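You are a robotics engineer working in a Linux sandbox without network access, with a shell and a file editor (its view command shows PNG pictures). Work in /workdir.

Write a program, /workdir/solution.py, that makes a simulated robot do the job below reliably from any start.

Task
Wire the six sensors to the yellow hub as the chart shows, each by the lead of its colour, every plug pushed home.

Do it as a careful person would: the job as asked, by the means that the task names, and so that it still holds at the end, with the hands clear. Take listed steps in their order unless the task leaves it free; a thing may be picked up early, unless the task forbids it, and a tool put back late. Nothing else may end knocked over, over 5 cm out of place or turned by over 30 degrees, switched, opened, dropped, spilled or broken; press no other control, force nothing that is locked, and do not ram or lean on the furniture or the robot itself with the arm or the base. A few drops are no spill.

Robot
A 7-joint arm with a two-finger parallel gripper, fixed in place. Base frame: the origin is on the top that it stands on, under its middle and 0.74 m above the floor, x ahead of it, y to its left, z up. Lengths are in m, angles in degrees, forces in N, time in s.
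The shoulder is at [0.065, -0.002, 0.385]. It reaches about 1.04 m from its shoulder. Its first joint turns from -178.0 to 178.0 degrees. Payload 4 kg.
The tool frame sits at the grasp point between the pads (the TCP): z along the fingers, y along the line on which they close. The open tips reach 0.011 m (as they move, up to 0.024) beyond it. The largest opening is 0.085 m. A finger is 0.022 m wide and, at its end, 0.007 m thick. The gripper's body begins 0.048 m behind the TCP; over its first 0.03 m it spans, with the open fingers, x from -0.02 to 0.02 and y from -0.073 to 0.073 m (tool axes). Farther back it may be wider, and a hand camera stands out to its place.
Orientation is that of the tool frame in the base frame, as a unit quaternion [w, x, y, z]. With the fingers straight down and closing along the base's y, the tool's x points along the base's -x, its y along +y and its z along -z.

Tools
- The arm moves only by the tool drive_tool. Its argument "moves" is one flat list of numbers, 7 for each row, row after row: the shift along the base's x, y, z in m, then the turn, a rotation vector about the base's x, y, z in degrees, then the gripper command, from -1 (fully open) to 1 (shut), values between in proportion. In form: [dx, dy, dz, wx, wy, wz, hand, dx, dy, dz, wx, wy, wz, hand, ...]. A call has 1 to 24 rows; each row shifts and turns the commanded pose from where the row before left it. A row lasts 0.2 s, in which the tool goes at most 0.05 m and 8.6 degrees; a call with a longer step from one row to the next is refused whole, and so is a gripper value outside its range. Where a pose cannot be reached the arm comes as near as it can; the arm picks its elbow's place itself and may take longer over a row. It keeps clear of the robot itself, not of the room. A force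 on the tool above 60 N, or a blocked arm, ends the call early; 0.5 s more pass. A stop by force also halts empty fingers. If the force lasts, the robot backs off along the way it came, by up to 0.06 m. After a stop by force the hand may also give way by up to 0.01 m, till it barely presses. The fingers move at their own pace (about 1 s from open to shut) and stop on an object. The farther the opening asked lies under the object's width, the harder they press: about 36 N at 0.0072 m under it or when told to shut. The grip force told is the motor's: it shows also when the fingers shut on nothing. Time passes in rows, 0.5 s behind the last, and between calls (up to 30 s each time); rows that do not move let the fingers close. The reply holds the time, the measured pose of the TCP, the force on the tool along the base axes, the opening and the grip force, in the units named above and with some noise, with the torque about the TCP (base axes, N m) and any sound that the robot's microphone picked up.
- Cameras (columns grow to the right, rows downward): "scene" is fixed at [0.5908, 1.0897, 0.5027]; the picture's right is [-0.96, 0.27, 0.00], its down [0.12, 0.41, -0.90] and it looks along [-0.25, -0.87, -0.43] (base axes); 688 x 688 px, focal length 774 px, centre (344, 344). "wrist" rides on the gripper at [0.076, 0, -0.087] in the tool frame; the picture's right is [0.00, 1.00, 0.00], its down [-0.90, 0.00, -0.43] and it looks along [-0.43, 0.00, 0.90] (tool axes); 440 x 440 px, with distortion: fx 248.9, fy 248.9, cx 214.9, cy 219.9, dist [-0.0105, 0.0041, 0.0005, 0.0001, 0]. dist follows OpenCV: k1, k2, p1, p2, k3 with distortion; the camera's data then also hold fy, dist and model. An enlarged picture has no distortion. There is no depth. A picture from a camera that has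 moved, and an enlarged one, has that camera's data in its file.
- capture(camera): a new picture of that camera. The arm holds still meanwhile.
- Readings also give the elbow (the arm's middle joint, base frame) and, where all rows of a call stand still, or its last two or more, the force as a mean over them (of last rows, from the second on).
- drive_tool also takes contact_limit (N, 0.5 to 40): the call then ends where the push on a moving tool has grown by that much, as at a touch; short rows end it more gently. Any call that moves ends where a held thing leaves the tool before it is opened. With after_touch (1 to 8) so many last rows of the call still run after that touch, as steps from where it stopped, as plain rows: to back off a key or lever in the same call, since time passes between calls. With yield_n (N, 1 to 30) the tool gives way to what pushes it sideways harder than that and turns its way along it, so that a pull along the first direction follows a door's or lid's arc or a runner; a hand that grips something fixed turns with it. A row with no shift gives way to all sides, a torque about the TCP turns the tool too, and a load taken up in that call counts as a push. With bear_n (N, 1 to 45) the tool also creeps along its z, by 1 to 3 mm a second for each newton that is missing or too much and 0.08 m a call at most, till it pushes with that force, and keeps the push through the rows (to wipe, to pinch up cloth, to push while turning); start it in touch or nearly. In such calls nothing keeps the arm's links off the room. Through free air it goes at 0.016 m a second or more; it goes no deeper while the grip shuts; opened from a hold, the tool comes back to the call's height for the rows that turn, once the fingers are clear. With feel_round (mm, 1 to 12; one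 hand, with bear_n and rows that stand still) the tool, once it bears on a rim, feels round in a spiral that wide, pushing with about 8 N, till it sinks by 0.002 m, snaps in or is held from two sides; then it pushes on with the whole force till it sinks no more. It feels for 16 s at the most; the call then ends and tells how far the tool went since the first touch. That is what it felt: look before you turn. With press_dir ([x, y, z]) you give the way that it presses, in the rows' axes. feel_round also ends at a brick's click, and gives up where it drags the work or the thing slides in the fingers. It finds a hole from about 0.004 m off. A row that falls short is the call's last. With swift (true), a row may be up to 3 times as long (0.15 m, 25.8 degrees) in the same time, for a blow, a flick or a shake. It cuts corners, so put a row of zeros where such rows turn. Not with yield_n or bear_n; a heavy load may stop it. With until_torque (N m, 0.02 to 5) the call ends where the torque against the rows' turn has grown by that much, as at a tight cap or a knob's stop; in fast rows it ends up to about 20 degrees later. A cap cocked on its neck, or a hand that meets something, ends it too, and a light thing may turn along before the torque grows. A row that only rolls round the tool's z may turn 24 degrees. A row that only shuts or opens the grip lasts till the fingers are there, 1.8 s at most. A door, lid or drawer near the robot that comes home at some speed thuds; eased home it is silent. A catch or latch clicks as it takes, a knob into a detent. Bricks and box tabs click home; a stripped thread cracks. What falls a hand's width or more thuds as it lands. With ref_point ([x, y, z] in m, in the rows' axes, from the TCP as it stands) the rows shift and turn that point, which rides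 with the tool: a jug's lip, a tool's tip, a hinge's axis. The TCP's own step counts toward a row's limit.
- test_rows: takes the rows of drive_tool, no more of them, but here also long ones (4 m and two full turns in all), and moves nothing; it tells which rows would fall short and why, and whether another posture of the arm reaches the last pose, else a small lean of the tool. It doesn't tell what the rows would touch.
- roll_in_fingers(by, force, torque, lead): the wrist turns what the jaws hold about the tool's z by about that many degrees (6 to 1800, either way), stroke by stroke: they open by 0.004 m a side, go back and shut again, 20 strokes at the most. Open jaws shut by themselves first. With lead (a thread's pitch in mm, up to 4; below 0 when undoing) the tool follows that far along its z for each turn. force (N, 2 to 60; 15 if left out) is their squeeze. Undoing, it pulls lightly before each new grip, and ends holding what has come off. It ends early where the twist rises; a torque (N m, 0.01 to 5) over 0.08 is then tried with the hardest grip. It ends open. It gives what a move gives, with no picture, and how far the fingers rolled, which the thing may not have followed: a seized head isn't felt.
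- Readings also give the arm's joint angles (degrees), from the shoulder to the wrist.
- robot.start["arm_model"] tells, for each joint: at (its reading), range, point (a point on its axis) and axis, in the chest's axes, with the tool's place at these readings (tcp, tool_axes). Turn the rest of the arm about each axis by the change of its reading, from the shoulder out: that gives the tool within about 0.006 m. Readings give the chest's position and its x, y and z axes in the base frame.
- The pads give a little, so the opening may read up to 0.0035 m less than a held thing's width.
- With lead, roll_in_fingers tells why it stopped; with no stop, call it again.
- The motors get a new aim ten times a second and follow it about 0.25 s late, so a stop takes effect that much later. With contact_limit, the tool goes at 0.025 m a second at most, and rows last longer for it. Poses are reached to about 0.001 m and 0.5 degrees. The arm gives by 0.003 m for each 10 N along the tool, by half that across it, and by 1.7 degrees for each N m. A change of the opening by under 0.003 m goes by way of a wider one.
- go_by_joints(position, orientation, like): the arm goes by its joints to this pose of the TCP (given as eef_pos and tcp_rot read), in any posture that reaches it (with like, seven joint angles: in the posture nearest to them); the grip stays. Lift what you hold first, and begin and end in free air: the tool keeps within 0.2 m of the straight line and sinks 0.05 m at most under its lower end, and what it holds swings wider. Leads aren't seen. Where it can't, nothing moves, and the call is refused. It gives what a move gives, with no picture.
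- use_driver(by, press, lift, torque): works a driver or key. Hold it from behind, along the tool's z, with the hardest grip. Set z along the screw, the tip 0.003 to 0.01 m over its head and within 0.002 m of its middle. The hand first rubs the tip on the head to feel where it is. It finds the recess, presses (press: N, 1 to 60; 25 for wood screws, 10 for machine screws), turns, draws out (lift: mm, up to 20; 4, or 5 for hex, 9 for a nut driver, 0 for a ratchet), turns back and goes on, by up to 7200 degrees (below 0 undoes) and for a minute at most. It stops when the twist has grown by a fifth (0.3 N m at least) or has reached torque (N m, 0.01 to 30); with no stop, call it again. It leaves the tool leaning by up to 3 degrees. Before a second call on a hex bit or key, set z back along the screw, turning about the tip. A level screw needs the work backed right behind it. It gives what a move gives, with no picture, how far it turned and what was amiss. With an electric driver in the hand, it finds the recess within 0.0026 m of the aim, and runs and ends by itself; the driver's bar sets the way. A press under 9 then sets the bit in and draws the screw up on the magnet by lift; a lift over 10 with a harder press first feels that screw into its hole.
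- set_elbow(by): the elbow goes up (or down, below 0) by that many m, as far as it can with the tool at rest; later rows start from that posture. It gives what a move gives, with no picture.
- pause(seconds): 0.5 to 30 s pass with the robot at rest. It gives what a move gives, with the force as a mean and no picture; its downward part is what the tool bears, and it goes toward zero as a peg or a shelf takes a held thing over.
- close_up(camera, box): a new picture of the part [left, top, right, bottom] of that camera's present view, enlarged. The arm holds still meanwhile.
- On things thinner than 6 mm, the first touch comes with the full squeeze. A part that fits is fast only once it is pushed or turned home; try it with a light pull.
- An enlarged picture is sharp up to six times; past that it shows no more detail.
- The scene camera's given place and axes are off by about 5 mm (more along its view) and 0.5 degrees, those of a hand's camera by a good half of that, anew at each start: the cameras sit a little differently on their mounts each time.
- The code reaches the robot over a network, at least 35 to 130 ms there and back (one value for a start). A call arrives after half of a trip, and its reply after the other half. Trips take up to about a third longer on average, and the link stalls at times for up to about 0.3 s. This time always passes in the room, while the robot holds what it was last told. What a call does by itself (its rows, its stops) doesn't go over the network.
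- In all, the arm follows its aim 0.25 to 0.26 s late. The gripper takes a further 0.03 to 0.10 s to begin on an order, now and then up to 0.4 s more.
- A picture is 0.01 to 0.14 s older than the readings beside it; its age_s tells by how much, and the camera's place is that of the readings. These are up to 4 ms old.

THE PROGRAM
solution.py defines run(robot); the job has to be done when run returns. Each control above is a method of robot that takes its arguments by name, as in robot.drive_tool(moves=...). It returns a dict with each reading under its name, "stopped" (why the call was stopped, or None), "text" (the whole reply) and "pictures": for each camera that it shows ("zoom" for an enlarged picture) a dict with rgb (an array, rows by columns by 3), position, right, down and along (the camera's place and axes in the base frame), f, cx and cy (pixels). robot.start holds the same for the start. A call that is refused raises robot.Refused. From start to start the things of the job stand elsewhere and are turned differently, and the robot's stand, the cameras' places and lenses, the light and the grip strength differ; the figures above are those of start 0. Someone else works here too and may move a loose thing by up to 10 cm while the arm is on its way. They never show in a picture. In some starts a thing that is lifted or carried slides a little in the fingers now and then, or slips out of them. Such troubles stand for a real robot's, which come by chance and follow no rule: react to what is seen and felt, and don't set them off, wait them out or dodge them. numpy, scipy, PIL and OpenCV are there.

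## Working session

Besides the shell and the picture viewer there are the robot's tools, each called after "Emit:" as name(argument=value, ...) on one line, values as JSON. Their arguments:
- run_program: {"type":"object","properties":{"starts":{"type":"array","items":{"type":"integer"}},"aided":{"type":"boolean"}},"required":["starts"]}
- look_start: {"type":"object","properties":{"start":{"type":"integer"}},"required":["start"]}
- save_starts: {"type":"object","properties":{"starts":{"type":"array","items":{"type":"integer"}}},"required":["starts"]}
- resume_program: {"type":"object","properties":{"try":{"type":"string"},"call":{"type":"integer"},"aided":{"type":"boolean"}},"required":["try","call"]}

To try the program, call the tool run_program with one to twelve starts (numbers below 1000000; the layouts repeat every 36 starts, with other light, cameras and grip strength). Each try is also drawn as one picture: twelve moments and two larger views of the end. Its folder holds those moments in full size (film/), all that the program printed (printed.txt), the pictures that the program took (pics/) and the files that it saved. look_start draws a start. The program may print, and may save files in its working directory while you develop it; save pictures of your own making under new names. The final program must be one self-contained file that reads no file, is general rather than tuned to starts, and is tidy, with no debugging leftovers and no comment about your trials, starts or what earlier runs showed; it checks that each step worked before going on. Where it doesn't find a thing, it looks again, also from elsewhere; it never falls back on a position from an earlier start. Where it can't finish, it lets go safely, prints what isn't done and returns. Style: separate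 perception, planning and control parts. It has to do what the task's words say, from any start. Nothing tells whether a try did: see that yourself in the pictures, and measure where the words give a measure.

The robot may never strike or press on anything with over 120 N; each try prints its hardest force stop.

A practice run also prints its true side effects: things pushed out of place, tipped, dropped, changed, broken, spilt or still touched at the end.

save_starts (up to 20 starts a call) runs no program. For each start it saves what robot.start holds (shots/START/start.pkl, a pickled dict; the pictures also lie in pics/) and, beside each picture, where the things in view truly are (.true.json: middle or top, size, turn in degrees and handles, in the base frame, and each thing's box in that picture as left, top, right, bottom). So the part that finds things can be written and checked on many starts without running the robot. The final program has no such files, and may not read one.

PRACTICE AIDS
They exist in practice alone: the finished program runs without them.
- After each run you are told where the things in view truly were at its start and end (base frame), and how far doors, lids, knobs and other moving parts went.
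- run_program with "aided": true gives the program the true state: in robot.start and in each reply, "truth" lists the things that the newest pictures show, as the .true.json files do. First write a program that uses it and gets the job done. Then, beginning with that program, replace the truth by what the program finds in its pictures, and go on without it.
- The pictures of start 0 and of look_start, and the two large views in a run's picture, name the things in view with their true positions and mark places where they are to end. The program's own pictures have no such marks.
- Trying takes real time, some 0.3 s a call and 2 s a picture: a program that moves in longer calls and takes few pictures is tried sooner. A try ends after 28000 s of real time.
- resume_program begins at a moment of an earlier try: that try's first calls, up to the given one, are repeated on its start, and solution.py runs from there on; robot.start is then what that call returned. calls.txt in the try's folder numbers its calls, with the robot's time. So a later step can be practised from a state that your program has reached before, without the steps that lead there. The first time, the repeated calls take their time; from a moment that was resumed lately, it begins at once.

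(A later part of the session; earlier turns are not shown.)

View /workdir/v/a.jpg

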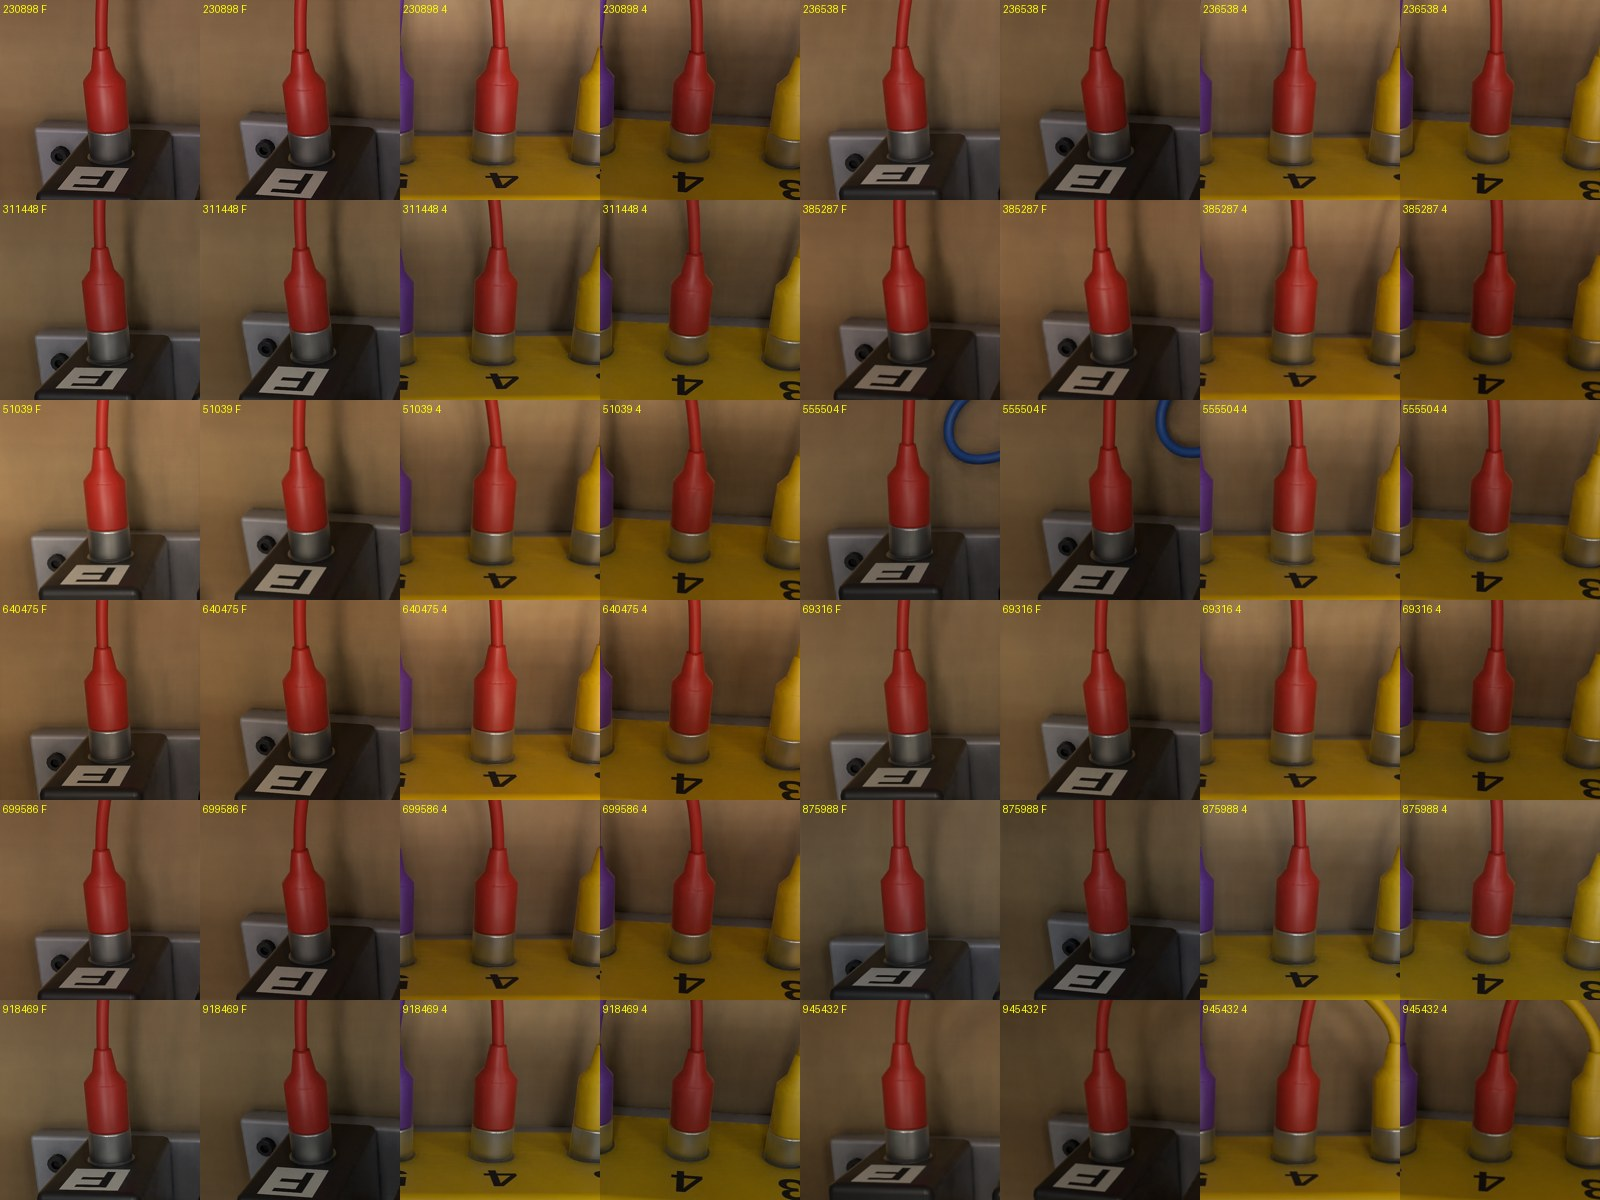

